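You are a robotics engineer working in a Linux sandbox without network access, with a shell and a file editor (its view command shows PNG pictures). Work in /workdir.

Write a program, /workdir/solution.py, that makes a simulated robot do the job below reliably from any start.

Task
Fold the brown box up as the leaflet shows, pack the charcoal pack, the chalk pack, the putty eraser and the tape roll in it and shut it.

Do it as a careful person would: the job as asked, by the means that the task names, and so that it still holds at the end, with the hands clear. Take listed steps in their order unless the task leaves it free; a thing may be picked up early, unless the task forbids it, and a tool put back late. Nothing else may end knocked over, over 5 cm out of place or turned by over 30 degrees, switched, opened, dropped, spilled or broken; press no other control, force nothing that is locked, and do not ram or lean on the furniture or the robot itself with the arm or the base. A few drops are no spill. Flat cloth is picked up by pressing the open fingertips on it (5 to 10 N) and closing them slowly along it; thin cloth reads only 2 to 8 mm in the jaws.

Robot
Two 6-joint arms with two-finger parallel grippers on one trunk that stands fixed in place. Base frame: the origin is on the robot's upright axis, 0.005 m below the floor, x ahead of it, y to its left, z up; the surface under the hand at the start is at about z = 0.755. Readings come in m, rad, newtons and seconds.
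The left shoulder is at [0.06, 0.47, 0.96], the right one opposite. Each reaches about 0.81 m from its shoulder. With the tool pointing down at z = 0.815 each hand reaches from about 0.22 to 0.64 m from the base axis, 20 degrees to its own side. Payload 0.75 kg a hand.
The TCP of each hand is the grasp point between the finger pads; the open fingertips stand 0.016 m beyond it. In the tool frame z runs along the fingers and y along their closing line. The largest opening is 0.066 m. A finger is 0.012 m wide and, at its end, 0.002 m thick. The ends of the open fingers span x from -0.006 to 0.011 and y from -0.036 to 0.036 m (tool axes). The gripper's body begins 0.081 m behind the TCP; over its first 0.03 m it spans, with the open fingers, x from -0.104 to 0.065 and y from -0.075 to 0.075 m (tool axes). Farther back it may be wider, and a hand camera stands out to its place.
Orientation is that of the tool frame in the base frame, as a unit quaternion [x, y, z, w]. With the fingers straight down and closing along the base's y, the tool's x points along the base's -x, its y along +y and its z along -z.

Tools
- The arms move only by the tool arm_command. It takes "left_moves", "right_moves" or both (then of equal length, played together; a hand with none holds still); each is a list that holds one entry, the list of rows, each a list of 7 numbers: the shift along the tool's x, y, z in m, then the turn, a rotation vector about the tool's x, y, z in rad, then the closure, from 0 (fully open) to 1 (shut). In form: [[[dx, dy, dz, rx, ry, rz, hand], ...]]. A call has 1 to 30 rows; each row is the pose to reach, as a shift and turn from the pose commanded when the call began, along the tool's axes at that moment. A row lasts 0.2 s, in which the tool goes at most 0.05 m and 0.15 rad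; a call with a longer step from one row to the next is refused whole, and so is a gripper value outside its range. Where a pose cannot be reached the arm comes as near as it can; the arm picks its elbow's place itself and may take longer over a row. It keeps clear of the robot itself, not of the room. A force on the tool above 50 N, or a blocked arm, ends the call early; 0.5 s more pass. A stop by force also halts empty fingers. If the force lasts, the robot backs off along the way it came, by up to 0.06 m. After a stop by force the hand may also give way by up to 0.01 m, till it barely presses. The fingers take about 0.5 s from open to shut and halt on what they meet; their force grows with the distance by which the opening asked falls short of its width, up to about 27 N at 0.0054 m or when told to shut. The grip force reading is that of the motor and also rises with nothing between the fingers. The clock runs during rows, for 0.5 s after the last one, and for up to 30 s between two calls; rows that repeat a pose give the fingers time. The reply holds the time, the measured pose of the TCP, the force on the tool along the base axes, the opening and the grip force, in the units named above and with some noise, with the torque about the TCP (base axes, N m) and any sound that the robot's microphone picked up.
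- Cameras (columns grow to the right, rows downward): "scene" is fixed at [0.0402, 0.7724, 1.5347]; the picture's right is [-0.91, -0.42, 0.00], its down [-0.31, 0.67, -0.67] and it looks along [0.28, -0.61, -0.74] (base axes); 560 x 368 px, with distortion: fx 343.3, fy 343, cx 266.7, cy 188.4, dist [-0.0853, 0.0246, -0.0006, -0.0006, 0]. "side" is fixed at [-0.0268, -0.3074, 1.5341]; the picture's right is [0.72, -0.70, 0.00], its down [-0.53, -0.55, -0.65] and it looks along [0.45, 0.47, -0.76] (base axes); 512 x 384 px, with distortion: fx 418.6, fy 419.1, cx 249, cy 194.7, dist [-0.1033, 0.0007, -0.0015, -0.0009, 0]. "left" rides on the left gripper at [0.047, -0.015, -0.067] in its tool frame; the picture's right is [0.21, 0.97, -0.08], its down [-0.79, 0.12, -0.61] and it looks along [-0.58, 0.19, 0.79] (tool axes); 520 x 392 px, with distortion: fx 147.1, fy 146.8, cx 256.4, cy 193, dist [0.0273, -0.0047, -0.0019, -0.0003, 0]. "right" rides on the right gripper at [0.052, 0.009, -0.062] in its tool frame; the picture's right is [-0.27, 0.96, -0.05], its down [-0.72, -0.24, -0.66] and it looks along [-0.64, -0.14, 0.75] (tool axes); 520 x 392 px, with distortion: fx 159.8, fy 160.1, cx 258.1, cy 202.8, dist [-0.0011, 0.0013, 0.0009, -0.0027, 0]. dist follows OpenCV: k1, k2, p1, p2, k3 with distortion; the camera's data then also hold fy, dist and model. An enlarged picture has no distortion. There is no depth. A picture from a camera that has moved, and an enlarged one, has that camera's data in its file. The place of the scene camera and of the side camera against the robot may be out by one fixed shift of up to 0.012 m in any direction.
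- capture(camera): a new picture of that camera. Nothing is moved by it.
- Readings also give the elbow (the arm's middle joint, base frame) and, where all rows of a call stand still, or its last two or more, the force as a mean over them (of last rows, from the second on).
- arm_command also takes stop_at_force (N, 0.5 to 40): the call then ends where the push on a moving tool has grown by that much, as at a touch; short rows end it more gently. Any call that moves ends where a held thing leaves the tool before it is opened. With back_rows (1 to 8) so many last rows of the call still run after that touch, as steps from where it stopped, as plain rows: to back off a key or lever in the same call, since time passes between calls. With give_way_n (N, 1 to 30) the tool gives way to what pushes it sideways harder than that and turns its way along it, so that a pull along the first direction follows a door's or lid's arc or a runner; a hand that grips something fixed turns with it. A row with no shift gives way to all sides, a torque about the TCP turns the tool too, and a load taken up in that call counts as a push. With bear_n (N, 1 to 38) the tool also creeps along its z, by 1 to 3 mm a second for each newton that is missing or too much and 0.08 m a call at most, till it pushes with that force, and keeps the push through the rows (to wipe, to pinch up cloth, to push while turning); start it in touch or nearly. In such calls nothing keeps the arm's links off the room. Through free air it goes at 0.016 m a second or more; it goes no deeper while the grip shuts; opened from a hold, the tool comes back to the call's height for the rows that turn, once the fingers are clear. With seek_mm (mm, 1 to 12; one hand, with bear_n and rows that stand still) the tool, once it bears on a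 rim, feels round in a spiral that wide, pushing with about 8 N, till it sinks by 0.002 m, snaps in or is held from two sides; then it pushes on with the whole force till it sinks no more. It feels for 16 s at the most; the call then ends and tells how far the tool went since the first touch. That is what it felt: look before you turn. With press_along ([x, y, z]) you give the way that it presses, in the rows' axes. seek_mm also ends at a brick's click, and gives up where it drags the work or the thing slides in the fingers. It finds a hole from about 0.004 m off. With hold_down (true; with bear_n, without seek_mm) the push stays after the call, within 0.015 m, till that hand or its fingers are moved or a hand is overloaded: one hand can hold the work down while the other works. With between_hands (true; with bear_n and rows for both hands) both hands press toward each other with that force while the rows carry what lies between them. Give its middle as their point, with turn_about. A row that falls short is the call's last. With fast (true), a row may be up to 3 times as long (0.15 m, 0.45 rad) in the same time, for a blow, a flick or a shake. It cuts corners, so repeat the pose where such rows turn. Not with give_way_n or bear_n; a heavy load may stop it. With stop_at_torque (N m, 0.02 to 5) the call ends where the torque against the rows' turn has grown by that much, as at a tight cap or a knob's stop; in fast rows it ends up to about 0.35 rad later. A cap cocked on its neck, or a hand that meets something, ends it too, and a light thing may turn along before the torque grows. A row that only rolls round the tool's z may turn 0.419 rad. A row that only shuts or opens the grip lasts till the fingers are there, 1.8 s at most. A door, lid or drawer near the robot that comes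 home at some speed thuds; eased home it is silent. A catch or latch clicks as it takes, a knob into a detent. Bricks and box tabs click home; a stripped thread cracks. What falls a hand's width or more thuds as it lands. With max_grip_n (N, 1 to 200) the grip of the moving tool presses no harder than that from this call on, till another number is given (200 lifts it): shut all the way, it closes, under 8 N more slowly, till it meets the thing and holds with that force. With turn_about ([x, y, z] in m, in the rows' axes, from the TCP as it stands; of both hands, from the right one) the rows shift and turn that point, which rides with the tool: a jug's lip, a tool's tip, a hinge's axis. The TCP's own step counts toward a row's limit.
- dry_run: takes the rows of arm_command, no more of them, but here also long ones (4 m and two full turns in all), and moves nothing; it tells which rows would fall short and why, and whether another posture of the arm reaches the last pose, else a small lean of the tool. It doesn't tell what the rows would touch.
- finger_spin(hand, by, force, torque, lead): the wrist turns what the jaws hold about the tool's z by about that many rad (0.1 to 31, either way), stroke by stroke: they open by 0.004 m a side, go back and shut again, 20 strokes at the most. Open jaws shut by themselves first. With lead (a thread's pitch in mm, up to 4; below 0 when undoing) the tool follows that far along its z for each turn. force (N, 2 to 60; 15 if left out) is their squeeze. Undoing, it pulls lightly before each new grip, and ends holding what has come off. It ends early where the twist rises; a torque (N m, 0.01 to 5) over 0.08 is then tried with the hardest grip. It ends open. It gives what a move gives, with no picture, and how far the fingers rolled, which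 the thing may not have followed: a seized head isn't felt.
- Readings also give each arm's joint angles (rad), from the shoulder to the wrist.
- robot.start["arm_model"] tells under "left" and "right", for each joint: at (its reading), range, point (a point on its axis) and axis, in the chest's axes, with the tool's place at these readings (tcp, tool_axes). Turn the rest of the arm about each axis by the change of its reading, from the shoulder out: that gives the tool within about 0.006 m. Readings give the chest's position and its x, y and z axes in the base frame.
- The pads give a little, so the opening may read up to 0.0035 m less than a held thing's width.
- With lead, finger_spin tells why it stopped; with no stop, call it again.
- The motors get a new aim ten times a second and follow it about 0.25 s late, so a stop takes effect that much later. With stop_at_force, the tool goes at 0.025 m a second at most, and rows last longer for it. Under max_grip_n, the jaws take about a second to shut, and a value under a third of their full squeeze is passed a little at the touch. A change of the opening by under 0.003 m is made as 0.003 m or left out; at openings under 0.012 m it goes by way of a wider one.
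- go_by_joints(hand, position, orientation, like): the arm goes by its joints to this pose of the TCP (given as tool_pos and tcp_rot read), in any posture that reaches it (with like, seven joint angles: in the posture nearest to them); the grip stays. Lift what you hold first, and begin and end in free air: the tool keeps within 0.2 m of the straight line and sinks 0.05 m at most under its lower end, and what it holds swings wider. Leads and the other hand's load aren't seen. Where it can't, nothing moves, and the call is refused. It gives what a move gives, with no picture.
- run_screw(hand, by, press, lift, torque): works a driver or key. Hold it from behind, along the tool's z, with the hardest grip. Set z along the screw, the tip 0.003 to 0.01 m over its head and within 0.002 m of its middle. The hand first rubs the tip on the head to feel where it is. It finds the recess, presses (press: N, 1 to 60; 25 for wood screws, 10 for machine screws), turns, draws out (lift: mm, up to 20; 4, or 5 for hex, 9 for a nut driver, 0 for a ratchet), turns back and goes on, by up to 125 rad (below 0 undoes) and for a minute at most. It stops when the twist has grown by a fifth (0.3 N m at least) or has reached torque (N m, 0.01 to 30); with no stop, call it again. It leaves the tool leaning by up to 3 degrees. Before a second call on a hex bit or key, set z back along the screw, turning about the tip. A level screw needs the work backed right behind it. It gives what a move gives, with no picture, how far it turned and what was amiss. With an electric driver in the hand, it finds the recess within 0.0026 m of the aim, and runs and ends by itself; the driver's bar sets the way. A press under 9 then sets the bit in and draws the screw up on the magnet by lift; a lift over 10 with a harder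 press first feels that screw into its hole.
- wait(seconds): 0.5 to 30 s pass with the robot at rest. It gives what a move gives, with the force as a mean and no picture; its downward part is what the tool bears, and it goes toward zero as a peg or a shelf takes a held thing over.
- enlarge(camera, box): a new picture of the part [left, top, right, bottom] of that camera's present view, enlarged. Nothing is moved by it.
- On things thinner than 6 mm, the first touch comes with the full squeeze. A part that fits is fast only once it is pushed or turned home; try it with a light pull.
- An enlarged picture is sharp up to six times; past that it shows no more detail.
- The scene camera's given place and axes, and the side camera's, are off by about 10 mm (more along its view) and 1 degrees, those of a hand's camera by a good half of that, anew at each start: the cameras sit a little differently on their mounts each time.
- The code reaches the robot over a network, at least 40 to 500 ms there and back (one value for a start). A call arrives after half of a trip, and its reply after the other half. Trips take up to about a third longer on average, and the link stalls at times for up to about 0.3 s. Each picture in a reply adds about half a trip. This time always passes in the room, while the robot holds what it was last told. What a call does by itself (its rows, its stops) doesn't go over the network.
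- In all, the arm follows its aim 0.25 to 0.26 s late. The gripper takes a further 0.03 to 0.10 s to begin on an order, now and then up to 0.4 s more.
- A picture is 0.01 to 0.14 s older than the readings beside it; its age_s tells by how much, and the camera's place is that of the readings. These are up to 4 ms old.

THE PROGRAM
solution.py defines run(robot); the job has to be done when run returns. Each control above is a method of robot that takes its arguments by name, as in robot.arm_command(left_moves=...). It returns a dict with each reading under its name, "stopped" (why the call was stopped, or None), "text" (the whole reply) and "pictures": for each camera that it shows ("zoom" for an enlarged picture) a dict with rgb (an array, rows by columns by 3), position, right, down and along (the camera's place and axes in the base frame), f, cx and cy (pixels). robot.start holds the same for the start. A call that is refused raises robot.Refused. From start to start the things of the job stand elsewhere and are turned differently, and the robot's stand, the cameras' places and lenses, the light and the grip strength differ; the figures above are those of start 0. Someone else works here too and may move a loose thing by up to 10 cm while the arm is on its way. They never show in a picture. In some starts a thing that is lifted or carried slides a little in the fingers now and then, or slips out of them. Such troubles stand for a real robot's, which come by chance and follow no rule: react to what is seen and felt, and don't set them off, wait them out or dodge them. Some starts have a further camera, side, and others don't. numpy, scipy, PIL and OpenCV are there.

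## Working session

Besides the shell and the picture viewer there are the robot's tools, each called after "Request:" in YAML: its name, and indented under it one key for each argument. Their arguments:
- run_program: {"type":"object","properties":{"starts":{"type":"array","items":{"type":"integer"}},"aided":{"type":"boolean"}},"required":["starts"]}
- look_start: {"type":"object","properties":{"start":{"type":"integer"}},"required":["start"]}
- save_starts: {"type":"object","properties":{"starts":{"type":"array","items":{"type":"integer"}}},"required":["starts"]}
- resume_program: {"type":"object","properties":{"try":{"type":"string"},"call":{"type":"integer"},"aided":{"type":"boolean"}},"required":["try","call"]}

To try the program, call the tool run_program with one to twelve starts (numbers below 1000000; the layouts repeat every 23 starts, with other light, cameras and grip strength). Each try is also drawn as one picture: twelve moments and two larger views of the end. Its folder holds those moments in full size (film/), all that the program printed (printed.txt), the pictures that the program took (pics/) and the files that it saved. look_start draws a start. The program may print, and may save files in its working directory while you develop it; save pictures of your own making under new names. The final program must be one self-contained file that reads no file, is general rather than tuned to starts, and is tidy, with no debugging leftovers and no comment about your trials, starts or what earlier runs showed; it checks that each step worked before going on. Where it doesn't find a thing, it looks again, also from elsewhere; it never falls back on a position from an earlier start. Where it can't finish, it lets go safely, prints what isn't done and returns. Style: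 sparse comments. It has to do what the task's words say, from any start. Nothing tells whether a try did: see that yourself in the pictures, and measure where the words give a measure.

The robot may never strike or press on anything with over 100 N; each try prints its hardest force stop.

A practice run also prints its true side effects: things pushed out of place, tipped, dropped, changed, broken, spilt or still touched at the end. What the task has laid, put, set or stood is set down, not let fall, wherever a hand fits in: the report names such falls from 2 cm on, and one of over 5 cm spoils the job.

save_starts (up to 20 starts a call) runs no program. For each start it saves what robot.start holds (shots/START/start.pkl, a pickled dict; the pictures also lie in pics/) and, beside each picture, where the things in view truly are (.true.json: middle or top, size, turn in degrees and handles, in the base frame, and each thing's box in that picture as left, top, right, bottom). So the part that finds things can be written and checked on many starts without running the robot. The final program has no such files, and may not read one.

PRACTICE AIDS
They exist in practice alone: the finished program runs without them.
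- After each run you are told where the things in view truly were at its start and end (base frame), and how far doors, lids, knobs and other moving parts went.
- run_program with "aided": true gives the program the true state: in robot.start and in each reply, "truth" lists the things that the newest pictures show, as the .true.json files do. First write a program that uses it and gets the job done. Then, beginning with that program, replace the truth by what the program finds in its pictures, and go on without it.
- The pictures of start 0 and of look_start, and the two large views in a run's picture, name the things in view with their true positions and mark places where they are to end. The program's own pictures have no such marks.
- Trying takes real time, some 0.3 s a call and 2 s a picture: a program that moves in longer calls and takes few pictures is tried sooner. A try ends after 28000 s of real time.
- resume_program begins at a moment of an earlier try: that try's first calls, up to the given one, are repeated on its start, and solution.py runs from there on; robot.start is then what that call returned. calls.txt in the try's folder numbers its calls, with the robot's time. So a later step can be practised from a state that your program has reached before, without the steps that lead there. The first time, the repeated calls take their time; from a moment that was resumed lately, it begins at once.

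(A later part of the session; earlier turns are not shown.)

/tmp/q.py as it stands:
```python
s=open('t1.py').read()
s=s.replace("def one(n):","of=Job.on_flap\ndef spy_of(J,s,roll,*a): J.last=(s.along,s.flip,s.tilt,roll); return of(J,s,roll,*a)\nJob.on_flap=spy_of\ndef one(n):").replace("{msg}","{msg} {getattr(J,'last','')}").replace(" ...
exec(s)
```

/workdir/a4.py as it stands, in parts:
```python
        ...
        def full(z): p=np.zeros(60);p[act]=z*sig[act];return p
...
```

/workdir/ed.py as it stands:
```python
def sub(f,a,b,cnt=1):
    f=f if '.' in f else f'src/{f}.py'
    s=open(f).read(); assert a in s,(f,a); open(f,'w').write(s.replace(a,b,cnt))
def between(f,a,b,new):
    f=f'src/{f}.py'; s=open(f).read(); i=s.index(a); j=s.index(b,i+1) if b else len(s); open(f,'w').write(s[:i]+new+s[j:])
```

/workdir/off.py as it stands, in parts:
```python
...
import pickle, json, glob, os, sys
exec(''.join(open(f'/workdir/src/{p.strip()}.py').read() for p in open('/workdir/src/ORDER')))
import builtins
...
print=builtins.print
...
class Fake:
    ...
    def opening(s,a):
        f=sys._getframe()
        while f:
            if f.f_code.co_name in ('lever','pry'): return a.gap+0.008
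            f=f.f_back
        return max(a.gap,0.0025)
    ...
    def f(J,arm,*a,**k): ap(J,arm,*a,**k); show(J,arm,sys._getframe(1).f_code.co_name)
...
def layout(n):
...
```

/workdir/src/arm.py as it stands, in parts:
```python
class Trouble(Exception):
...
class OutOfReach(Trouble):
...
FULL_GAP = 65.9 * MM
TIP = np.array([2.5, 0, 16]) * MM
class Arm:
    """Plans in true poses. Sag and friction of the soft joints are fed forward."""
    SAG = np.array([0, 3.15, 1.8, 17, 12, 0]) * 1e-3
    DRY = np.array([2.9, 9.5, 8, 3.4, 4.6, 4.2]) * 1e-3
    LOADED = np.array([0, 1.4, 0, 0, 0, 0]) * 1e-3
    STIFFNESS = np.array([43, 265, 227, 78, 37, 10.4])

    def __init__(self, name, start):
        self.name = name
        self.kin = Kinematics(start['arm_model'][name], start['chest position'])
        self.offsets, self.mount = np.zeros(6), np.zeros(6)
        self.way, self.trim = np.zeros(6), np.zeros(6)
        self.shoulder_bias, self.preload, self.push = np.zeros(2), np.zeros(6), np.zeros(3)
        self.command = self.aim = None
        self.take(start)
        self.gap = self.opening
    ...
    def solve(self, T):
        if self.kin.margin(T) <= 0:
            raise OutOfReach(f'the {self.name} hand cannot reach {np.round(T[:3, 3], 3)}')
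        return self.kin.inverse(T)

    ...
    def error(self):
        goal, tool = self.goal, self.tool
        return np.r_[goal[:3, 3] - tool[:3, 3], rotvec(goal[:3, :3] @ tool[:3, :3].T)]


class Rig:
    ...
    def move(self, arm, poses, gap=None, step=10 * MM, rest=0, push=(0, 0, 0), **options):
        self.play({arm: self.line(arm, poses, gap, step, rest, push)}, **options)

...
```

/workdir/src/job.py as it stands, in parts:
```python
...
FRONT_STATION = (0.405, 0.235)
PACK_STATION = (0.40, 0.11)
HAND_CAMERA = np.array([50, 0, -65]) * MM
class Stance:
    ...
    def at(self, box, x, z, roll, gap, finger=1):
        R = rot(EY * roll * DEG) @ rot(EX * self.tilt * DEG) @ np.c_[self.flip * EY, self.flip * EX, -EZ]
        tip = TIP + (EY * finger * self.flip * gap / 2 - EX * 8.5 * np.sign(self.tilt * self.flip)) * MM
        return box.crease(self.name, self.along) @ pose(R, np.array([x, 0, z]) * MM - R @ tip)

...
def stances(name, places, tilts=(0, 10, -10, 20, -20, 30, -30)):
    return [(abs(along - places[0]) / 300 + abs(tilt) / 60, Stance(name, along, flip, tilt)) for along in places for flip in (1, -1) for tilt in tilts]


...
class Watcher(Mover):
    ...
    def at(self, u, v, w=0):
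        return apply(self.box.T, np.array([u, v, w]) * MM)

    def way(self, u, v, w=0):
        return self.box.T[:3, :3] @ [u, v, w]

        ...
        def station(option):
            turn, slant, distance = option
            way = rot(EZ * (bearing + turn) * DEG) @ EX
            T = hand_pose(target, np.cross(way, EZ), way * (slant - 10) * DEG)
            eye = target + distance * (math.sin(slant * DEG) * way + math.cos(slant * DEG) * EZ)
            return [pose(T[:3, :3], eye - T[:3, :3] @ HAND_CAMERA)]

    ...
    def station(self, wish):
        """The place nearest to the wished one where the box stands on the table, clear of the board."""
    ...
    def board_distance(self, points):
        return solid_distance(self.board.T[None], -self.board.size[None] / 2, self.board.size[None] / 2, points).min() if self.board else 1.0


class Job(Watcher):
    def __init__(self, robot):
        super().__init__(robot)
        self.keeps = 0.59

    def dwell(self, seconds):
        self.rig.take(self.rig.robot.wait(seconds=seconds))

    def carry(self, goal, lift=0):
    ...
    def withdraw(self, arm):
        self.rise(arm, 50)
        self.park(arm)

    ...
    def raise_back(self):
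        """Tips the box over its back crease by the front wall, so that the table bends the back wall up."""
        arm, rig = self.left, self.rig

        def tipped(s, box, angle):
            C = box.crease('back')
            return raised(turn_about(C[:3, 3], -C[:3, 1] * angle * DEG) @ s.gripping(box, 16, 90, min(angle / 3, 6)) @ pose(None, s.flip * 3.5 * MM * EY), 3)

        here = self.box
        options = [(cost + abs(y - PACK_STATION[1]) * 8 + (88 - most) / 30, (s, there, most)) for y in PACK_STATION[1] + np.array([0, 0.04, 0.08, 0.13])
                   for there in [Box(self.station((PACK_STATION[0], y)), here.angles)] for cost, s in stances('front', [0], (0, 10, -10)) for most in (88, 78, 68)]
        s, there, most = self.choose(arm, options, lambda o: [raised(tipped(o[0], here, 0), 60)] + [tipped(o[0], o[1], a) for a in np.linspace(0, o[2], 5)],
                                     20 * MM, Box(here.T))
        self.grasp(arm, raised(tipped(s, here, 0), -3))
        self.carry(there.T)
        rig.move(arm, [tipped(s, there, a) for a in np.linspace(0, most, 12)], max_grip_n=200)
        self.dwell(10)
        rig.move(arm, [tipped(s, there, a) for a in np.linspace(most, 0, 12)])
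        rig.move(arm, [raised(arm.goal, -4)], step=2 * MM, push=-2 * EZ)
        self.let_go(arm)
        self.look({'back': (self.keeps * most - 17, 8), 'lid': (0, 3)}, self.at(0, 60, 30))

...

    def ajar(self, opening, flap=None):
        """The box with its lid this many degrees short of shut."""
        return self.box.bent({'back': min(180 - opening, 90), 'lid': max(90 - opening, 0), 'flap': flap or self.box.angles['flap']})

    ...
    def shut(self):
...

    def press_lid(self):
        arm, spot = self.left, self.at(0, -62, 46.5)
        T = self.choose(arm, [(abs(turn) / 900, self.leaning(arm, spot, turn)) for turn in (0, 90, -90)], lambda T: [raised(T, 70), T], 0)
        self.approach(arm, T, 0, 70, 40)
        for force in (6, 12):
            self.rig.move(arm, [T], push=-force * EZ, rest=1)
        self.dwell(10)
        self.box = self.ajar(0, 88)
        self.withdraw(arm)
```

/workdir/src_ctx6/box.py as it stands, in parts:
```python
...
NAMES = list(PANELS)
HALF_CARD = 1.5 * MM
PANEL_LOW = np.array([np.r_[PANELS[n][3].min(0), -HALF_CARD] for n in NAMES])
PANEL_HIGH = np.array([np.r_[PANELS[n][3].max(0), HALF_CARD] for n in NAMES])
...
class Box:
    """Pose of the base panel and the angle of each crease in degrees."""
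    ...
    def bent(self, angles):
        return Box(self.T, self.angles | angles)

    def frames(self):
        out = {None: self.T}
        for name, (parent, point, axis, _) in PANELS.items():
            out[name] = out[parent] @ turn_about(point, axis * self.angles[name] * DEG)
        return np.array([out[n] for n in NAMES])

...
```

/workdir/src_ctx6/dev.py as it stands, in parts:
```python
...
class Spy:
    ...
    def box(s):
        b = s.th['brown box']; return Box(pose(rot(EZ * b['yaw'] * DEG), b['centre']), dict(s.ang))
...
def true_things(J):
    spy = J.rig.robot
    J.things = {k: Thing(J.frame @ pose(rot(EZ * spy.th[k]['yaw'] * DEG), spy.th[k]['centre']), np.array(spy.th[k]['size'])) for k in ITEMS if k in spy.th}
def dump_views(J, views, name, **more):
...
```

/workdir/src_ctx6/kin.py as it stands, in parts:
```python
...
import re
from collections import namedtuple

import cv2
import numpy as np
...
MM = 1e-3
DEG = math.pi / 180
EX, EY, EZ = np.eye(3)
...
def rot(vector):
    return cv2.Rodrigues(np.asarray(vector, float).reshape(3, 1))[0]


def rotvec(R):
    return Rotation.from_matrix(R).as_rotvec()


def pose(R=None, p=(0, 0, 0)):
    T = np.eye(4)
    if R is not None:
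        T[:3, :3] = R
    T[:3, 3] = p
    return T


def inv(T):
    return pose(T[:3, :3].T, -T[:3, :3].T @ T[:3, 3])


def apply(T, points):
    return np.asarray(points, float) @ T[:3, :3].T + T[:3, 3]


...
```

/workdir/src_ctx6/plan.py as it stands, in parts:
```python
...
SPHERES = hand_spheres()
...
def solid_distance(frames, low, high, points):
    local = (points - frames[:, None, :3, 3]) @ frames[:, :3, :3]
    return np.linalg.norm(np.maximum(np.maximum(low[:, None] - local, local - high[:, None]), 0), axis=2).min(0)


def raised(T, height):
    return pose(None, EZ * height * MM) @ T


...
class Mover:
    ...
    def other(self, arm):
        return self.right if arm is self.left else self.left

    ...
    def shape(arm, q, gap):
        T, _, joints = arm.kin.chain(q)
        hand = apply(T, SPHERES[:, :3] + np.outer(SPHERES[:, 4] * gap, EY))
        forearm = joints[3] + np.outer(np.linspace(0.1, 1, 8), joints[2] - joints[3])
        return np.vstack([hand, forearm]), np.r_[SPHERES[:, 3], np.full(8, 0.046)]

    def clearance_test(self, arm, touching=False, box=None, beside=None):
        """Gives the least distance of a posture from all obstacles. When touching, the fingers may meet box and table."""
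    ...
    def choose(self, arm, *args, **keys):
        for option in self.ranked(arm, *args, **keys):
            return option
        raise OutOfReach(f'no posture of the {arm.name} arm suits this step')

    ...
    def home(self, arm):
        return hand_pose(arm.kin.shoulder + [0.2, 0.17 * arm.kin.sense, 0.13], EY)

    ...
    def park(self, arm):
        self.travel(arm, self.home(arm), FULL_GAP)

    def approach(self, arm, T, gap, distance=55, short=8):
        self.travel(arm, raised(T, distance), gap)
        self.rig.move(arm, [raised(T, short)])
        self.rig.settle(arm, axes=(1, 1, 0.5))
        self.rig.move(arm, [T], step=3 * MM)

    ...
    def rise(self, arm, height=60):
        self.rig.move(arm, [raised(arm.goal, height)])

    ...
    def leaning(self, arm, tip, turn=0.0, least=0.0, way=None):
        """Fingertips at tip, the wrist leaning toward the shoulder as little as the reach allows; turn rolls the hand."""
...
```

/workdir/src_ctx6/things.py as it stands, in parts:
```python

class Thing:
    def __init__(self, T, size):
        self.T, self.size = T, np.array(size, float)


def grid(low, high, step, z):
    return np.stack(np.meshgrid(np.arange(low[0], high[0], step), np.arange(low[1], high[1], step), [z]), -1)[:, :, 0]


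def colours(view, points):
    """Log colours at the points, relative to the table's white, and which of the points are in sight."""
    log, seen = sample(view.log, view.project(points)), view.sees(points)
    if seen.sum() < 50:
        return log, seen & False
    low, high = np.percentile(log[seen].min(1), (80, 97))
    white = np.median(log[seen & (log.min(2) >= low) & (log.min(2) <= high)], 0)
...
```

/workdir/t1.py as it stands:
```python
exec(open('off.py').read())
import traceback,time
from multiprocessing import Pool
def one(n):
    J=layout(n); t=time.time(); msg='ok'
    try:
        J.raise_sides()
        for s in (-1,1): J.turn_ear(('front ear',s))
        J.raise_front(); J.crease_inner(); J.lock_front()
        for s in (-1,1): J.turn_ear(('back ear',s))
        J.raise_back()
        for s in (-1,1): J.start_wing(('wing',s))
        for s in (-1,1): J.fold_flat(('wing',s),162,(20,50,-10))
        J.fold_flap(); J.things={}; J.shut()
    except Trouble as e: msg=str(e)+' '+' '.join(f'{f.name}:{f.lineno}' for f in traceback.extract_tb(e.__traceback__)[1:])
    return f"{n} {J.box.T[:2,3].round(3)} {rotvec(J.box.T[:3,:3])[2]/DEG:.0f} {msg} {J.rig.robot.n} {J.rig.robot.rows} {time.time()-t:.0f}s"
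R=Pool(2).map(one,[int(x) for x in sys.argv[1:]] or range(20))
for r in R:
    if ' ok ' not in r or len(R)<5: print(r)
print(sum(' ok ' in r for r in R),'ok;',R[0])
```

```bash
cd /workdir && cat > /tmp/p.py <<'E'
from ed import *
s=open('src/job.py').read()
i=s.index('class Job(Watcher)'); j=s.index('    def ajar(self')
open('src/watch.py','w').write(s[:i].rstrip()+'\n')
open('src/job.py','w').write('\n\n'+s[i:j].replace('class Job(Watcher):','class Folder(Watcher):').rstrip()+'\n')
open('src/shut.py','w').write('\n\nclass Job(Loader):\n'+s[j:])
open('src/ORDER','w').write('\n'.join('kin box arm see things plan watch job pack shut'.split())+'\n')
open('src/pack.py','w').write('''

BEARINGS = np.array([rot(EZ * a * DEG) @ EX for a in range(0, 180, 15)])
Slot = namedtuple('Slot', 'cost arm grip place low high')


def extent(thing, T):
    """Where the thing, placed at T, begins and ends along each of the bearings."""
    half = thing.size[0] / 2 if thing.round else np.abs(BEARINGS @ T[:3, :3]) @ thing.size / 2
    return BEARINGS @ T[:3, 3] - half, BEARINGS @ T[:3, 3] + half


def width_in(thing, grip):
    return thing.size[np.abs(grip[:2, 1]).argmax()]


def grips(thing):
    """Hand poses in the thing's own frame, each with a cost."""
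    for turn in range(0, 360, 30 if thing.round else 90):
        for pitch in range(-56, 57, 8):
            for roll in (0, 7, -7, 14, -14, 20, -20):
                R = rot(EZ * turn * DEG) @ rot(EY * pitch * DEG) @ rot(EX * roll * DEG) @ np.diag([-1., 1, -1])
                width = width_in(thing, R)
                height = 2.5 * MM + 8.5 * MM * abs(R[2, 0]) + (width / 2 + 5 * MM) * abs(R[2, 1])
                if width < 60 * MM and width * abs(R[2, 1]) < thing.size[2] - 6 * MM:
                    tip = R[:, 2] * [6 * MM, 6 * MM, 0] + EZ * (height - thing.size[2] / 2)
                    yield (pitch / 45) ** 2 + (roll / 12) ** 2, pose(R, tip - R @ TIP)


class Loader(Folder):
    def packed(self, name):
        low, high = extent(self.things[name], inv(self.box.T) @ self.things[name].T)
        return (low[[0, 6]] > -81 * MM).all() and (high[[0, 6]] < [81 * MM, 93 * MM]).all()

    def finger_room(self, name, T):
        """How far to open round a thing, and the room that this leaves between the fingertips and anything else."""
        width = width_in(self.things[name], inv(self.things[name].T) @ T)

        def room(slack):
            tips = apply(T, np.array([(x * MM, f * (width / 2 + slack), 10 * MM) for x in (-6, 2, 11) for f in (-1, 1)]))
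            return min([slack] + [t.distance(tips).min() - 4 * MM for k, t in self.things.items() if k != name])

        slack = max(np.minimum(np.arange(3, 12) * MM, (FULL_GAP - width) / 2), key=room)
        return width + 2 * slack, room(slack)

    def slots(self, name):
        """For places in the box, the best way to bring the thing there without a new grip."""
        thing, found = self.things[name], []
        tests = {arm: self.clearance_test(arm, True, beside=[self.other(arm).solve(self.home(self.other(arm)))]) for arm in (self.left, self.right)}
        holds = []
        for cost, grip in grips(thing):
            for arm, test in tests.items():
                T = thing.T @ grip
                ease = self.ease(arm, [T, raised(T, 60)], width_in(thing, grip) + 16 * MM, test)
                if ease > 0:
                    holds.append((cost - 0.5 * ease + 0.4 * max(0, 5 - self.finger_room(name, T)[1] / MM), arm, grip))
        holds.sort(key=lambda hold: hold[0])
        wrists = np.array([grip[:3, 3] - grip[:3, 2] * arm.kin.HAND for _, arm, grip in holds]).reshape(-1, 3)
        shoulders = np.array([arm.kin.shoulder for _, arm, _ in holds]).reshape(-1, 3)
        for u, v, yaw in product(range(-48, 49, 12), range(-56, 73, 12), range(0, 1 if thing.round else 180, 15)):
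            place = pose(rot(EZ * yaw * DEG), [u * MM, v * MM, HALF_CARD + thing.size[2] / 2])
            low, high = extent(thing, place)
            if low[[0, 6]].min() < -76 * MM or high[0] > 76 * MM or high[6] > 85 * MM:
                continue
            within = np.linalg.norm(apply(self.box.T @ place, wrists) - shoulders, axis=1) < 0.592
            for cost, arm, grip in (holds[i] for i in np.flatnonzero(within)[:8]):
                T = self.box.T @ place @ grip
                if self.ease(arm, [T, raised(T, 60)], width_in(thing, grip) + 10 * MM, tests[arm]) > 0.2:
                    P, r = self.shape(arm, arm.solve(T), width_in(thing, grip) + 10 * MM)
                    if (solid_distance(self.box.frames()[1:], PANEL_LOW[1:], PANEL_HIGH[1:], P) - r).min() > 4 * MM:
                        found.append(Slot(cost, arm, grip, place, low, high))
                        break
        return found

    def arrange(self, loose):
        """A slot for as many of the loose things as possible, well apart from each other and from those already packed."""
        slots = {name: found for name in loose for found in [self.slots(name)] if found}
        tables = {name: [np.array([s[i] for s in found]) for i in (0, 4, 5)] for name, found in slots.items()}
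        best = math.inf, {}
        for _ in range(400):
            taken = [extent(t, inv(self.box.T) @ t.T) for k, t in self.things.items() if k not in loose]
            total, plan = 0.0, {}
            for name in self.chance.permutation(list(slots)):
                cost, low, high = tables[name]
                for a, b in taken:
                    cost = cost + (np.maximum(20 - np.maximum(low - b, a - high).max(1) / MM, 0) / 8) ** 2
                i = np.argmin(cost + self.chance.uniform(0, 0.7, len(cost)))
                total, plan[name] = total + cost[i], slots[name][i]
                taken.append((low[i], high[i]))
            best = min(best, (total, plan), key=lambda b: b[0])
        if not best[1]:
            raise OutOfReach('no hand can bring the ' + loose[0] + ' into the box')
        return best[1]

    def transfer(self, name, slot):
        arm, rig, thing = slot.arm, self.rig, self.things[name]
        T, width = thing.T @ slot.grip, width_in(thing, slot.grip)
        gap = self.finger_room(name, T)[0]
        self.park(self.other(arm))
        self.approach(arm, T, gap, 60, 24)
        rig.move(arm, [T], 0, rest=6, max_grip_n=10)
        if abs(arm.opening - width) > 7 * MM:
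            rig.move(arm, [T], gap, rest=2)
            self.rise(arm)
            raise Trouble(f'the {name} is not in the fingers')
        self.rise(arm, 55)
        del self.things[name]
        T = self.box.T @ slot.place @ slot.grip
        arm.load = apply(inv(slot.grip), thing.corners())
        self.approach(arm, raised(T, 1), 0, 60, 24)
        rig.move(arm, [raised(T, -1)], push=-2 * EZ, rest=1)
        rig.move(arm, [raised(T, 1)], arm.opening + 11 * MM, rest=3)
        arm.load = np.zeros((0, 3))
        self.rise(arm, 65)
        self.things[name] = Thing(self.box.T @ slot.place, thing.size, thing.round)

    def pack(self):
        while loose := [name for name in self.things if not self.packed(name)]:
            plan = self.arrange(loose)
            name = min(plan, key=lambda k: plan[k].cost)
            self.transfer(name, plan[name])
''')
sub('kin','from collections import namedtuple\n','from collections import namedtuple\nfrom itertools import product\n')
between('things','class Thing','def grid','''class Thing:
    def __init__(self, T, size, round=False):
        self.T, self.size, self.round = T, np.array(size, float), round

    def distance(self, points):
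        local = np.abs(apply(inv(self.T), points))
        if self.round:
            local = np.c_[np.hypot(local[:, 0], local[:, 1]), 0 * local[:, 1], local[:, 2]]
        return np.linalg.norm(np.maximum(local - self.size / 2, 0), axis=1)

    def corners(self):
        return np.array(list(product((-0.5, 0, 0.5), (-0.5, 0.5), (-0.5,)))) * self.size


''')
sub('watch','''solid_distance(self.board.T[None], -self.board.size[None] / 2, self.board.size[None] / 2, points).min()''','self.board.distance(points).min()')
sub('arm','''    STIFFNESS = np.array([43, 265, 227, 78, 37, 10.4])
''','''    STIFFNESS = np.array([43, 265, 227, 78, 37, 10.4])
    load = np.zeros((0, 3))
''')
sub('plan','''return np.vstack([hand, forearm]), np.r_[SPHERES[:, 3], np.full(8, 0.046)]''','''return np.vstack([hand, forearm, apply(T, arm.load)]), np.r_[SPHERES[:, 3], np.full(8, 0.046), np.zeros(len(arm.load))]''')
sub('dev',"np.array(spy.th[k]['size'])) for","np.array(spy.th[k]['size']), k == 'tape roll') for")
sub('off.py',"            f=f.f_back","            if f.f_code.co_name=='transfer': return max(a.gap,f.f_locals['width'])\n            f=f.f_back")
between('shut','    def press_lid',None,'''    def press_lid(self):
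        arm, spot = self.left, self.at(0, -62, 46.5)
        T = self.choose(arm, [(abs(turn) / 900, self.leaning(arm, spot, turn)) for turn in (0, 90, -90)], lambda T: [raised(T, 70), T], 0)
        self.approach(arm, T, 0, 70, 40)
        for force in (2, 4, 6, 9, 12, 16):
            if arm.error()[2] > -1 * MM:
                break
            self.rig.move(arm, [T], push=-force * EZ, rest=1)
        self.dwell(10)
        self.box = self.ajar(0, 88)
        self.withdraw(arm)
''')
E
PYTHONPATH=. python3 /tmp/p.py && cat > t3.py <<'E'
exec(open('off.py').read())
import traceback,time
from multiprocessing import Pool
tr=Job.transfer
def spy_tr(J,name,s):
    R=s.grip[:3,:3]; J.log.append(f"{name[:4]} {s.arm.name[0]} p{np.degrees(np.arcsin(R[2,0])):.0f} r{np.degrees(np.arcsin(R[2,1])):.0f} ({s.place[0,3]*1000:.0f},{s.place[1,3]*1000:.0f},{rotvec(s.place[:3,:3])[2]/DEG:.0f}) f{J.finger_room(name,J.things[name].T@s.grip)[1]*1000:.0f}"); tr(J,name,s)
Job.transfer=spy_tr
def one(n):
    J=layout(n); t=time.time(); msg='ok'; J.log=[]
    J.box=J.box.bent({k:90 for k in NAMES if k!='base'}|{'back':28,'lid':0,'flap':59,('wing',1):97,('wing',-1):97}); J.box=Box(J.station(PACK_STATION),J.box.angles)
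    try: J.pack()
    except Trouble as e: msg=str(e)+' '+' '.join(f'{f.name}:{f.lineno}' for f in traceback.extract_tb(e.__traceback__)[1:])
    E=[extent(x,inv(J.box.T)@x.T) for x in J.things.values()]
    gap=min(np.maximum(a[0]-b[1],b[0]-a[1]).max() for i,a in enumerate(E) for b in E[:i])
    return f"{n} {msg} gap{gap*1000:.0f} {' | '.join(J.log)} {time.time()-t:.0f}s"
for r in Pool(2).map(one,[int(x) for x in sys.argv[1:]] or range(20)): print(r)
E
OMP_NUM_THREADS=1 python3 t3.py
```

```text
0 no hand can bring the tape roll into the box pack:1599 arrange:1572 gap16 chal r p-24 r0 (0,-20,75) f11 | char l p-24 r0 (0,64,0) f11 | putt r p-24 r-6 (48,-44,75) f11 14s
1 no hand can bring the charcoal pack into the box pack:1599 arrange:1572 gap20 tape l p16 r0 (48,28,0) f6 | putt l p24 r0 (-24,52,0) f11 | chal r p24 r-13 (-24,-20,165) f11 8s
2 ok gap-4 putt r p8 r0 (-36,-56,0) f9 | tape r p32 r0 (24,-32,0) f8 | char r p-40 r0 (0,28,60) f11 | chal r p-32 r6 (-36,28,60) f11 14s
3 no hand can bring the charcoal pack into the box pack:1599 arrange:1572 gap16 tape l p-24 r0 (24,52,0) f9 | putt l p-32 r0 (-48,40,90) f11 | chal r p16 r-7 (-24,-20,30) f11 9s
4 ok gap-2 tape l p-40 r0 (0,40,0) f6 | putt l p-48 r0 (-48,40,90) f10 | chal r p40 r11 (48,4,90) f8 | char r p24 r-18 (-12,-32,150) f11 12s
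5 ok gap-27 tape l p16 r0 (-48,52,0) f8 | chal r p24 r0 (0,-32,90) f11 | putt l p24 r0 (-48,-20,90) f10 | char r p-32 r-12 (12,16,90) f11 13s
6 ok gap-9 putt r p-16 r0 (-24,-56,0) f11 | chal r p24 r6 (36,-32,90) f11 | tape r p-40 r0 (-12,40,0) f8 | char r p-32 r-12 (-36,16,120) f11 13s
7 no hand can bring the charcoal pack into the box pack:1599 arrange:1572 gap20 tape l p-8 r0 (-12,52,0) f9 | putt l p-24 r0 (48,4,0) f11 | chal r p-32 r0 (-24,-32,75) f11 10s
8 ok gap-17 putt r p8 r0 (-36,-56,0) f9 | char r p-40 r5 (24,16,45) f10 | tape r p-24 r-13 (24,-44,0) f8 | chal r p-40 r-11 (-12,40,90) f11 12s
9 ok gap1 chal r p-24 r0 (12,-20,60) f7 | tape l p-32 r0 (-24,52,0) f7 | char r p-24 r13 (-48,-20,75) f11 | putt r p-24 r-6 (48,-44,75) f11 18s
10 no hand can bring the charcoal pack into the box pack:1599 arrange:1572 gap-18 putt r p-16 r0 (-36,-44,60) f11 | tape r p32 r0 (0,-8,0) f7 | chal r p-32 r0 (-24,4,60) f11 7s
11 ok gap-12 chal r p24 r6 (36,-32,90) f11 | tape l p24 r-6 (36,52,0) f7 | putt r p-8 r0 (-36,-56,0) f11 | char r p-16 r13 (-24,-20,165) f11 15s
12 no hand can bring the charcoal pack into the box pack:1599 arrange:1572 gap12 putt r p-16 r0 (-36,-56,0) f11 | tape l p16 r0 (24,40,0) f7 6s
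13 no hand can bring the charcoal pack into the box pack:1599 arrange:1572 gap24 tape l p-16 r0 (24,52,0) f7 | putt r p-24 r0 (36,-44,90) f11 | chal r p-16 r7 (-36,-20,60) f11 10s
14 ok gap16 tape l p16 r0 (-24,4,0) f5 | chal l p24 r0 (36,-20,75) f11 | putt l p0 r-7 (-36,-56,0) f11 | char l p32 r0 (-12,64,0) f11 13s
15 ok gap13 tape l p24 r0 (-48,52,0) f8 | chal r p16 r0 (-36,-32,90) f5 | putt r p-16 r-7 (24,-56,0) f11 | char r p-40 r-11 (12,28,90) f11 17s
16 no hand can bring the charcoal pack into the box pack:1599 arrange:1572 gap16 putt r p8 r0 (-36,-56,0) f10 | tape r p32 r0 (-24,4,0) f6 | chal r p32 r0 (36,-20,75) f11 9s
17 no hand can bring the charcoal pack into the box pack:1599 arrange:1572 gap25 tape l p-16 r0 (24,28,0) f5 | putt l p24 r0 (24,-44,165) f9 | chal l p24 r-13 (-48,-32,90) f11 10s
18 ok gap-21 putt r p-8 r0 (-36,-56,0) f11 | tape r p24 r0 (-24,-8,0) f8 | chal r p-32 r0 (36,-32,75) f11 | char r p-32 r17 (0,28,30) f11 12s
19 ok gap-3 tape l p-16 r0 (-24,52,0) f5 | putt l p16 r0 (36,64,0) f10 | char r p32 r6 (36,-20,90) f6 | chal r p-24 r13 (-24,-20,165) f11 10s
```

```bash
cd /workdir && cat > t4.py <<'E'
exec(open('off.py').read())
import time
for n in map(int,sys.argv[1:]):
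    J=layout(n); J.far_limit=0.8
    J.box=J.box.bent({k:90 for k in NAMES if k!='base'}|{'back':28,'lid':0,'flap':59,('wing',1):97,('wing',-1):97}); J.box=Box(J.station(PACK_STATION),J.box.angles)
    for name in J.things:
        t=time.time(); S=J.slots(name); print(n,name,(J.things[name].size*1000).round(),len(S),f'{time.time()-t:.1f}s')
        best={}
        for s in S:
            k=(round(s.place[0,3]*1000),round(s.place[1,3]*1000)); best.setdefault(k,[]).append(s)
        for v in sorted({k[1] for k in best},reverse=True):
            print(f'{v:4d}',' '.join((lambda b:f"{b.arm.name[0]}{(b.cost+.5)*10:2.0f}/{len(best[u,v]):<2d}")(min(best[u,v],key=lambda s:s.cost)) if (u,v) in best else '  .   ' for u in sorted({k[0] for k in best})))
E
python3 t4.py 8
```

```text
8 charcoal pack [110.  36.  19.] 98 0.8s
  28   .    r11/1  r 8/4  r 8/2  r11/1    .      .   
  16 r 8/1  r 5/3  r 5/4  r 8/2  r 8/2  r11/1    .   
   4 r 8/1  r 5/5  r 5/7  r 5/5  r 8/4  r 8/3    .   
  -8 r 3/3  r 3/5  r 3/9  r 5/6  r 5/4  r 5/3  r 8/2 
 -20 r 3/1  r 3/3  r 3/5  r 3/4  r 3/5  r 8/1  r 8/1 
8 chalk pack [79. 37. 18.] 207 1.4s
  40 r24/1    .    r24/4  r37/1    .      .      .      .   
  28 r24/1  r22/4  r22/5  r24/4  r37/1    .      .      .   
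  16 r22/2  r19/8  r22/7  r22/6  r24/4  r24/3    .      .   
   4 r19/4  r19/8  r19/8  r22/8  r22/7  r22/4  r24/1  r24/1 
  -8 r15/3  r15/8  r19/10 r19/8  r19/6  r22/5  r22/1  r24/1 
 -20 r 6/3  r 7/8  r15/9  r15/7  r19/5  r19/5  r19/3  r22/1 
 -32 r 3/5  r 3/6  r 6/4  r15/4  r15/4  r19/4  r19/4  r19/1 
8 putty eraser [47. 37. 17.] 241 1.9s
  40   .      .    r16/1  r24/2    .      .      .      .      .   
  28   .    r11/1  r16/3  r11/4  r16/4    .      .      .      .   
  16   .    r11/2  r 9/3  r 8/4  r15/2  r15/3  r16/2    .      .   
   4   .    r 7/3  r 7/6  r 8/6  r 8/5  r11/5  r15/2  r24/1    .   
  -8   .    r 5/7  r 5/8  r 5/9  r 7/6  r 8/4  r 8/5    .      .   
 -20 r 5/1  r 5/9  r 3/7  r 3/12 r 5/8  r 6/7  r 8/3  r 8/2    .   
 -32   .    r 1/10 r 3/10 r 3/9  r 3/7  r 5/7  r 5/6  r 8/3    .   
 -44   .    r 1/5  r 1/5  r 1/5  r 3/6  r 3/4  r 6/4  r 6/5  r10/2 
 -56   .    r 0/1  r 1/1  r 1/1  r 1/1  r 5/1  r 5/1    .      .   
8 tape roll [49. 49. 18.] 3 0.7s
 -20 r 7/1    .   
 -32 r 8/1    .   
 -44   .    r 8/1 
```

```bash
cd /workdir && cat > /tmp/p.py <<'E'
from ed import *
between('pack','    def slots(self','    def transfer','''    def slots(self, name):
        """For places in the box, the best way to bring the thing there in one grip."""
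        thing, found, holds = self.things[name], [], []
        if self.packed(name):
            found.append(Slot(-2.0, None, None, None, *extent(thing, inv(self.box.T) @ thing.T)))
        tests = {arm: self.clearance_test(arm, True, beside=[self.other(arm).solve(self.home(self.other(arm)))]) for arm in (self.left, self.right)}
        walls = self.box.frames()[1:], PANEL_LOW[1:], PANEL_HIGH[1:]
        for cost, grip in grips(thing):
            T, gap = thing.T @ grip, width_in(thing, grip) + 10 * MM
            hand = apply(grip, SPHERES[:, :3] + np.outer(SPHERES[:, 4] * gap, EY))
            for arm, test in tests.items():
                ease = self.ease(arm, [T, raised(T, 60)], gap, test)
                if ease > 0 and (solid_distance(*walls, apply(thing.T, hand)) > SPHERES[:, 3]).all():
                    cramped = 0.4 * max(0, 5 - self.finger_room(name, T)[1] / MM)
                    holds.append((cost + cramped - 0.5 * ease, arm, grip, hand, grip[:3, 3] - grip[:3, 2] * arm.kin.HAND, arm.kin.shoulder))
        if not holds:
            return found
        costs, arms, poses, hands, wrists, shoulders = map(np.array, zip(*sorted(holds, key=lambda hold: hold[0])))
        for u, v, yaw in product(range(-50, 51, 10), range(-58, 73, 10), range(0, 360, 60) if thing.round else range(0, 180, 15)):
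            place = pose(rot(EZ * yaw * DEG), [u * MM, v * MM, HALF_CARD + thing.size[2] / 2])
            (low, high), there = extent(thing, place), self.box.T @ place
            if low[[0, 6]].min() < -76 * MM or high[0] > 76 * MM or high[6] > 85 * MM:
                continue
            within = np.flatnonzero(np.linalg.norm(apply(there, wrists) - shoulders, axis=1) < 0.592)[:60]
            room = solid_distance(*walls, apply(there, hands[within].reshape(-1, 3))).reshape(-1, len(SPHERES)) - SPHERES[:, 3]
            for i in within[room.min(1) > 3 * MM][:8]:
                if self.ease(arms[i], [there @ poses[i], raised(there @ poses[i], 60)], 0, tests[arms[i]]) > 0.2:
                    found.append(Slot(costs[i], arms[i], poses[i], place, low, high))
                    break
        return found

    def arrange(self):
        """A slot for each thing within reach, well apart from the others. Packed things stay unless they are in the way."""
        slots = {name: found for name in self.things for found in [self.slots(name)] if found}
        tables = {name: [np.array([s[i] for s in found]) for i in (0, 4, 5)] for name, found in slots.items()}
        best = math.inf, {}
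        for _ in range(300):
            plan = {name: found[self.chance.integers(len(found))] for name, found in slots.items()}
            shares = {}
            for name in list(self.chance.permutation(list(slots))) * 3:
                cost, low, high = tables[name]
                crowding = sum(np.maximum(20 - apart(low, high, s.low, s.high) / MM, 0) ** 2 / 40 for k, s in plan.items() if k != name) + 0 * cost
                i = np.argmin(cost + crowding)
                plan[name], shares[name] = slots[name][i], cost[i] + crowding[i] / 2
            best = min(best, (sum(shares.values()), plan), key=lambda b: b[0])
        return best[1]

    def next_move(self):
        taken = {name: extent(t, inv(self.box.T) @ t.T) for name, t in self.things.items()}
        for name, slot in sorted(self.arrange().items(), key=lambda move: move[1].cost):
            if slot.arm and all(apart(slot.low, slot.high, *taken[k]) > 5 * MM for k in taken if k != name):
                return name, slot
        raise OutOfReach('no hand can bring the remaining things into the box')

''')
sub('pack','def width_in','''def apart(low, high, other_low, other_high):
    return np.maximum(low - other_high, other_low - high).max(-1)


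def width_in''')
between('pack','    def pack(self',None,'''    def pack(self):
        for _ in range(12):
            if all(map(self.packed, self.things)):
                return
            self.far_limit = max(self.far_limit, *[t.T[0, 3] + 0.05 for t in self.things.values()])
            self.transfer(*self.next_move())
        raise Trouble('the things are not all in the box')
''')
sub('watch','PACK_STATION = (0.40, 0.11)','PACK_STATION = (0.39, 0.04)')
sub('job',"np.array([0, 0.04, 0.08, 0.13])","np.array([0, 0.035, 0.07, 0.11, 0.15, 0.2])")
sub('job',"stances('front', [0], (0, 10, -10)) for most","stances('front', [0], (0, 10, -10, 20, -20)) for most")
E
PYTHONPATH=. python3 /tmp/p.py && OMP_NUM_THREADS=1 python3 t3.py | cut -c1-190
```

```text
0 ok gap17 putt r p0 r0 (-40,-58,0) f11 | chal r p-24 r0 (30,-28,75) f11 | char l p-24 r0 (-20,62,0) f11 | tape r p-40 r0 (-30,2,180) f8 30s
1 no hand can bring the remaining things into the box pack:1611 next_move:1582 gap21 tape l p16 r0 (20,32,0) f6 | putt l p24 r0 (-50,42,0) f11 | chal r p24 r-13 (-20,-28,165) f11 23s
2 ok gap23 putt r p8 r0 (30,-58,0) f9 | tape r p8 r0 (-40,-48,-120) f8 | chal r p-16 r0 (-40,42,90) f11 | char r p-24 r0 (20,32,90) f11 38s
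3 ok gap18 char r p16 r0 (-10,-38,165) f11 | char l p8 r0 (-20,62,0) f11 | putt r p8 r0 (30,-58,0) f11 | chal r p0 r0 (-40,-28,90) f11 | tape r p-24 r0 (30,2,120) f9 44s
4 ok gap14 putt r p-8 r0 (-30,-58,0) f10 | tape r p0 r-7 (40,-48,0) f6 | char r p0 r7 (-20,2,15) f9 | chal r p-16 r7 (-30,52,15) f11 33s
5 ok gap12 putt r p8 r0 (-30,-58,0) f10 | tape l p-16 r0 (-30,52,120) f8 | chal r p24 r0 (-30,-8,0) f11 | char r p32 r12 (50,-18,90) f11 28s
6 ok gap20 putt r p0 r0 (30,-58,0) f11 | tape r p8 r0 (-40,-48,60) f8 | chal r p-24 r0 (-30,22,0) f11 | char r p24 r13 (50,32,90) f11 35s
7 no hand can bring the remaining things into the box pack:1611 next_move:1582 gap22 tape l p-8 r0 (40,-28,120) f9 | putt l p-24 r0 (-30,52,0) f11 | chal r p-40 r0 (-30,-28,90) f11 26s
8 ok gap12 char r p-8 r0 (-40,22,75) f7 | chal r p-8 r0 (0,-28,75) f11 | char l p-8 r0 (10,52,165) f5 | chal l p8 r0 (-30,12,165) f11 | putt r p0 r0 (-30,-48,165) f9 | tape r p-16 r0 (50,-28
9 ok gap18 putt r p8 r0 (-40,12,0) f11 | chal r p-8 r0 (30,-28,90) f11 | tape r p8 r0 (-40,-48,60) f7 | char r p-16 r13 (-20,62,0) f11 36s
10 no hand can bring the remaining things into the box pack:1611 next_move:1582 gap21 putt r p-8 r0 (-50,-38,0) f11 | tape r p-24 r0 (-30,32,120) f7 | chal r p-24 r0 (30,-28,60) f11 29s
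11 ok gap18 chal r p-8 r0 (30,-38,0) f11 | tape r p-24 r0 (40,32,60) f7 | putt r p-24 r0 (-20,62,165) f11 | char r p0 r-7 (-50,-18,90) f11 37s
12 no hand can bring the remaining things into the box pack:1611 next_move:1582 gap11 putt r p-16 r0 (-40,-58,0) f11 | tape l p16 r0 (-50,12,60) f7 18s
13 ok gap12 putt r p-8 r0 (-30,-58,0) f9 | tape l p16 r0 (-50,52,-120) f7 | chal l p-48 r9 (30,32,0) f11 | chal l p16 r0 (30,52,0) f11 | char r p-8 r20 (-20,-8,0) f11 31s
14 ok gap16 putt l p-16 r0 (50,12,0) f11 | tape l p16 r-7 (40,-48,0) f5 | chal l p24 r0 (-30,-28,90) f11 | char l p32 r0 (-20,62,0) f11 29s
15 ok gap15 putt r p-8 r0 (-30,-58,0) f7 | chal r p-24 r0 (30,-28,90) f11 | tape l p16 r0 (40,52,-60) f8 | char r p-32 r0 (-30,32,90) f11 37s
16 ok gap13 putt r p0 r0 (10,-58,0) f10 | chal r p-24 r0 (30,-8,0) f11 | tape r p-32 r0 (20,52,120) f6 | char r p0 r7 (-50,-18,90) f11 33s
17 ok gap14 tape l p-16 r0 (20,-48,120) f5 | putt l p24 r0 (20,12,0) f9 | char l p40 r-5 (-20,62,0) f11 | chal l p24 r-13 (-50,-28,90) f11 23s
18 ok gap18 putt r p-8 r0 (40,-48,60) f10 | chal r p-16 r0 (-30,42,45) f11 | tape r p-32 r0 (50,32,-60) f8 | char r p0 r7 (-20,-28,45) f11 34s
19 ok gap14 putt r p8 r-7 (-50,-48,105) f11 | tape l p16 r0 (-40,52,60) f5 | chal r p8 r7 (0,-28,105) f11 | char r p-32 r-12 (40,22,105) f11 27s
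```

```bash
cd /workdir && cat > t4.py <<'E'
exec(open('off.py').read())
sl=Job.slots; ar=Job.arrange
def f(J,name):
    S=sl(J,name); J.cnt[name]=len(S); return S
def g(J):
    J.cnt={}; p=ar(J); v=list(p.values())
    print(' ',[(k[:4],J.cnt[k],s.arm and s.arm.name[0],round(s.cost,1),s.arm and (s.place[:2,3]*1000).round().tolist()) for k,s in p.items()],round(1000*min(apart(a.low,a.high,b.low,b.high) for i,a in enumerate(v) for b in v[:i]))); return p
Job.slots=f; Job.arrange=g
for n in map(int,sys.argv[1:]):
    J=layout(n)
    J.box=J.box.bent({k:90 for k in NAMES if k!='base'}|{'back':28,'lid':0,'flap':59,('wing',1):97,('wing',-1):97}); J.box=Box(J.station(PACK_STATION),J.box.angles)
    print(n,J.box.T[:2,3],[(t.size*1000).round().tolist() for t in J.things.values()])
    try: J.pack()
    except Trouble as e: print(e)
E
python3 t4.py 12 1 7 10 | sed 's/np.float64//g'
```

```text
12 [0.4   0.135] [[103.0, 33.0, 17.0], [91.0, 43.0, 17.0], [41.0, 31.0, 17.0], [51.0, 51.0, 18.0]]
  [('putt', 1388, 'r', (-0.4), [-40.0, -58.0]), ('tape', 703, 'l', (-0.3), [-50.0, 12.0])] 29
  [('tape', 703, 'l', (-0.3), [-50.0, 12.0]), ('putt', 1486, None, -2.0, None)] 29
  [('putt', 1486, None, -2.0, None), ('tape', 703, None, -2.0, None)] 29
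no hand can bring the remaining things into the box
1 [0.39  0.115] [[112.0, 36.0, 18.0], [87.0, 41.0, 17.0], [42.0, 32.0, 18.0], [53.0, 53.0, 19.0]]
  [('chal', 6, 'r', (1.5), [-20.0, -28.0]), ('putt', 1310, 'l', (0.3), [-50.0, 42.0]), ('tape', 590, 'l', (-0.2), [20.0, 32.0])] 21
  [('chal', 6, 'r', (1.5), [-20.0, -28.0]), ('putt', 1308, 'l', (0.3), [-50.0, 42.0]), ('tape', 595, None, -2.0, None)] 21
  [('chal', 6, 'r', (1.5), [-20.0, -28.0]), ('tape', 595, None, -2.0, None), ('putt', 1410, None, -2.0, None)] 21
  [('tape', 595, None, -2.0, None), ('putt', 1410, None, -2.0, None), ('chal', 663, None, -2.0, None)] 21
no hand can bring the remaining things into the box
7 [0.405 0.165] [[105.0, 34.0, 18.0], [80.0, 38.0, 19.0], [45.0, 35.0, 17.0], [48.0, 48.0, 18.0]]
  [('chal', 383, 'r', (0.4), [-30.0, -28.0]), ('putt', 1281, 'l', (-0.1), [-30.0, 52.0]), ('tape', 708, 'l', (-0.5), [40.0, -28.0])] 23
  [('chal', 381, 'r', (0.4), [-30.0, -28.0]), ('putt', 1281, 'l', (-0.1), [-30.0, 52.0]), ('tape', 710, None, -2.0, None)] 23
  [('chal', 379, 'r', (0.4), [-30.0, -28.0]), ('tape', 710, None, -2.0, None), ('putt', 1286, None, -2.0, None)] 22
  [('tape', 709, None, -2.0, None), ('putt', 1287, None, -2.0, None), ('chal', 775, None, -2.0, None)] 22
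no hand can bring the remaining things into the box
10 [0.435 0.06 ] [[110.0, 35.0, 19.0], [82.0, 38.0, 18.0], [45.0, 35.0, 18.0], [52.0, 52.0, 18.0]]
  [('chal', 561, 'r', (-0.1), [30.0, -28.0]), ('putt', 959, 'r', (-0.5), [-50.0, -38.0]), ('tape', 628, 'r', (-0.2), [-30.0, 32.0])] 21
  [('chal', 559, 'r', (-0.2), [30.0, -28.0]), ('tape', 624, 'r', (-0.2), [-30.0, 32.0]), ('putt', 1284, None, -2.0, None)] 21
  [('chal', 552, 'r', (-0.2), [30.0, -28.0]), ('putt', 1284, None, -2.0, None), ('tape', 713, None, -2.0, None)] 21
  [('putt', 1284, None, -2.0, None), ('tape', 713, None, -2.0, None), ('chal', 764, None, -2.0, None)] 21
no hand can bring the remaining things into the box
```

```bash
cd /workdir && sed -i 's/range(0, 360, 60) if thing.round else range(0, 180, 15)/range(0, 360, 60 if thing.round else 15)/' src/pack.py && OMP_NUM_THREADS=1 python3 t3.py | sed -E 's/ \([-0-9,]*\)//g; s/ f(11|10|9|8|7)//g' | cut -c1-160
```

```text
0 ok gap19 chal r p-8 r0 | putt r p-16 r-7 | char l p-24 r0 | tape r p-40 r0 50s
1 ok gap13 putt r p8 r0 | tape l p16 r0 f6 | chal r p-32 r6 | char r p32 r12 43s
2 ok gap23 putt r p8 r0 | tape r p8 r0 | chal r p-16 r0 | char r p-24 r0 61s
3 ok gap14 chal r p-24 r0 | tape r p0 r-7 | putt r p-16 r-7 | char r p-32 r0 57s
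4 ok gap20 putt r p-8 r0 | tape r p0 r7 f6 | chal r p-16 r0 | char r p-24 r0 52s
5 ok gap12 putt r p8 r0 | tape l p-16 r0 | chal r p24 r0 | char r p32 r12 38s
6 ok gap20 putt r p0 r0 | tape r p8 r0 | chal r p8 r-7 | char r p24 r13 55s
7 ok gap13 tape l p-8 r0 | tape l p8 r0 | putt l p-24 r-6 | char r p40 r5 | char l p0 r0 | chal l p-40 r11 62s
8 ok gap13 chal r p-8 r0 | putt r p-24 r0 | char r p0 r-7 | tape r p-32 r0 58s
9 ok gap20 putt r p0 r0 | tape r p8 r0 | chal r p-24 r0 | char r p24 r6 57s
10 no hand can bring the remaining things into the box pack:1611 next_move:1582 gap21 putt r p-8 r0 | tape r p-24 r0 | chal r p-24 r0 42s
11 ok gap18 chal r p-8 r0 | tape r p-24 r0 | putt r p24 r0 | char r p8 r-7 61s
12 ok gap14 tape l p16 r0 | putt l p24 r0 | chal r p-32 r0 | char r p32 r12 43s
13 ok gap14 tape l p16 r0 | putt r p-16 r-7 | char r p24 r6 f5 | chal l p-48 r5 37s
14 ok gap16 putt l p-16 r0 | tape l p16 r0 f5 | chal l p24 r0 | char l p32 r0 50s
15 ok gap15 putt r p-8 r0 | chal r p-24 r0 | tape l p16 r0 | char r p-32 r0 55s
16 ok gap14 putt r p0 r0 | chal r p16 r0 | tape r p0 r7 f6 | char r p24 r-6 55s
17 ok gap13 tape l p16 r0 f6 | putt l p24 r0 | char l p40 r-5 | chal l p24 r-13 36s
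18 ok gap24 putt r p0 r0 | tape r p8 r0 | chal r p-16 r0 | char r p16 r7 55s
19 ok gap14 chal r p-16 r0 | tape l p16 r0 f5 | putt r p-16 r-7 | char r p24 r-6 49s
```

```bash
cd /workdir && cat > /tmp/p.py <<'E'
from ed import *
between('pack','def width_in','def grips','''def width_in(thing, grip):
    across = np.abs(grip[:2, 1])
    skew = 0 if thing.round else math.atan2(across.min(), across.max())
    return thing.size[across.argmax()] / math.cos(skew) + 17 * MM * math.tan(skew)


''')
sub('pack','def grips(thing):','def grips(thing, skews):')
sub('pack','''    for turn in range(0, 360, 30 if thing.round else 90):
        for pitch in range(-56, 57, 8):
            for roll in (0, 7, -7, 14, -14, 20, -20):
                R = rot(EZ * turn * DEG) @ rot(EY * pitch * DEG) @ rot(EX * roll * DEG) @ np.diag([-1., 1, -1])
                width = width_in(thing, R)
                height = 2.5 * MM + 8.5 * MM * abs(R[2, 0]) + (width / 2 + 5 * MM) * abs(R[2, 1])
                if width < 60 * MM and width * abs(R[2, 1]) < thing.size[2] - 6 * MM:
                    tip = R[:, 2] * [6 * MM, 6 * MM, 0] + EZ * (height - thing.size[2] / 2)
                    yield (pitch / 45) ** 2 + (roll / 12) ** 2, pose(R, tip - R @ TIP)
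''','''    for turn, skew, pitch, roll in product(range(0, 360, 30 if thing.round else 90), skews, range(-56, 57, 8), (0, 7, -7, 14, -14, 20, -20)):
        R = rot(EZ * (turn + skew) * DEG) @ rot(EY * pitch * DEG) @ rot(EX * roll * DEG) @ np.diag([-1., 1, -1])
        width = width_in(thing, R)
        height = 2.5 * MM + 8.5 * MM * abs(R[2, 0]) + (width / 2 + 5 * MM) * abs(R[2, 1])
        if width < 60 * MM and width * abs(R[2, 1]) < thing.size[2] - 6 * MM:
            tip = R[:, 2] * [6 * MM, 6 * MM, 0] + EZ * (height - thing.size[2] / 2)
            yield (pitch / 45) ** 2 + (roll / 12) ** 2 + abs(skew) / 10, pose(R, tip - R @ TIP)
''')
sub('pack','def slots(self, name):','def slots(self, name, skews):')
sub('pack','in grips(thing):','in grips(thing, skews):')
sub('pack','[self.slots(name)]','[self.slots(name, [0]) or self.slots(name, (12, -12, 24, -24))]')
sub('pack','if abs(arm.opening - width) > 7 * MM:','if not thing.size[:2].min() - 7 * MM < arm.opening < width + 5 * MM:')
E
PYTHONPATH=. python3 /tmp/p.py && OMP_NUM_THREADS=1 python3 t3.py 10; python3 /tmp/q.py
```

```text
10 ok gap13 chal r p-24 r0 (-30,-8,0) f11 | putt r p-8 r0 (-30,-58,0) f10 | tape r p-32 r0 (-10,52,60) f7 | char r p32 r12 (50,-18,-90) f7 44s
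0 [0.38 0.09] 15 the hands are in each other's way start_wing:1434 steady:1231 choose_both:899  226 2210 4s
1 [0.39  0.115] 5 ok (-20, 1, 0, -30) 337 3393 6s
2 [0.39 0.11] 0 ok (-20, 1, 0, -30) 337 3414 5s
3 [0.39 0.11] 0 ok (-20, 1, 0, -30) 337 3390 5s
4 [0.39 0.11] 0 ok (-20, -1, 0, -30) 338 3435 5s
5 [0.39 0.1 ] 5 ok (-20, -1, 0, -30) 336 3409 5s
6 [0.39 0.11] 0 ok (-20, 1, 0, -30) 336 3387 5s
7 [0.405 0.165] -5 ok (-20, 1, 0, -30) 351 3506 6s
8 [0.39 0.11] 0 ok (-20, 1, 0, -30) 337 3410 5s
9 [0.39 0.11] 0 ok (-20, 1, 0, -30) 335 3380 5s
10 [0.415 0.17 ] 10 ok (-20, -1, -10, -30) 341 3527 6s
11 [0.39 0.11] 0 ok (-20, -1, 0, -30) 337 3441 5s
12 [0.4   0.135] -10 ok (-20, -1, 0, -30) 348 3517 5s
13 [0.405 0.11 ] -5 ok (-20, 1, 0, -30) 348 3507 5s
14 [0.385 0.165] 15 ok (-20, 1, 0, -30) 361 3597 6s
15 [0.39  0.095] -10 ok (-20, -1, 0, -30) 337 3400 5s
16 [0.39 0.11] 0 ok (-20, 1, 0, -30) 348 3501 5s
17 [0.405 0.16 ] 15 ok (0, -1, -10, -30) 353 3622 6s
18 [0.39 0.11] 0 ok (-20, 1, 0, -30) 336 3377 5s
19 [0.39  0.085] -5 ok (-20, -1, 0, -30) 348 3539 6s
19 ok; 0 [0.38 0.09] 15 the hands are in each other's way start_wing:1434 steady:1231 choose_both:899  226 2210 4s
```

```bash
cd /workdir && cat > /tmp/p.py <<'E'
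from ed import *
sub('watch','PACK_STATION = (0.39, 0.04)','PACK_STATION = (0.40, 0.11)')
sub('job',"np.array([0, 0.035, 0.07, 0.11, 0.15, 0.2])","np.array([0, 0.04, 0.08, 0.13])")
sub('job',"stances('front', [0], (0, 10, -10, 20, -20)) for most","stances('front', [0], (0, 10, -10)) for most")
E
PYTHONPATH=. python3 /tmp/p.py; OMP_NUM_THREADS=1 python3 t3.py 2 4 6 8 11 18 | sed -E 's/ \([-0-9,]*\)//g; s/ f(11|10|9|8|7)//g' | cut -c1-190
```

```text
2 ok gap17 putt r p-16 r7 | chal r p-24 r-6 | char r p-40 r0 | tape l p-40 r5 48s
4 ok gap15 chal r p-24 r0 | putt r p-24 r-6 | char r p-32 r6 | tape l p-40 r0 f6 48s
6 ok gap14 putt r p-16 r7 | putt l p16 r0 | tape r p16 r-7 | chal r p24 r6 | char r p-40 r0 55s
8 ok gap12 tape r p-16 r7 | tape l p8 r0 | chal r p24 r0 | chal l p0 r7 | putt r p-24 r0 | char r p-32 r6 64s
11 no hand can bring the remaining things into the box pack:1611 next_move:1582 gap15 chal r p-24 r0 | putt r p-24 r-6 | char r p-32 r6 53s
18 ok gap15 putt r p-16 r-7 | tape r p-16 r7 | chal r p-40 r0 | char r p-40 r-11 44s
```

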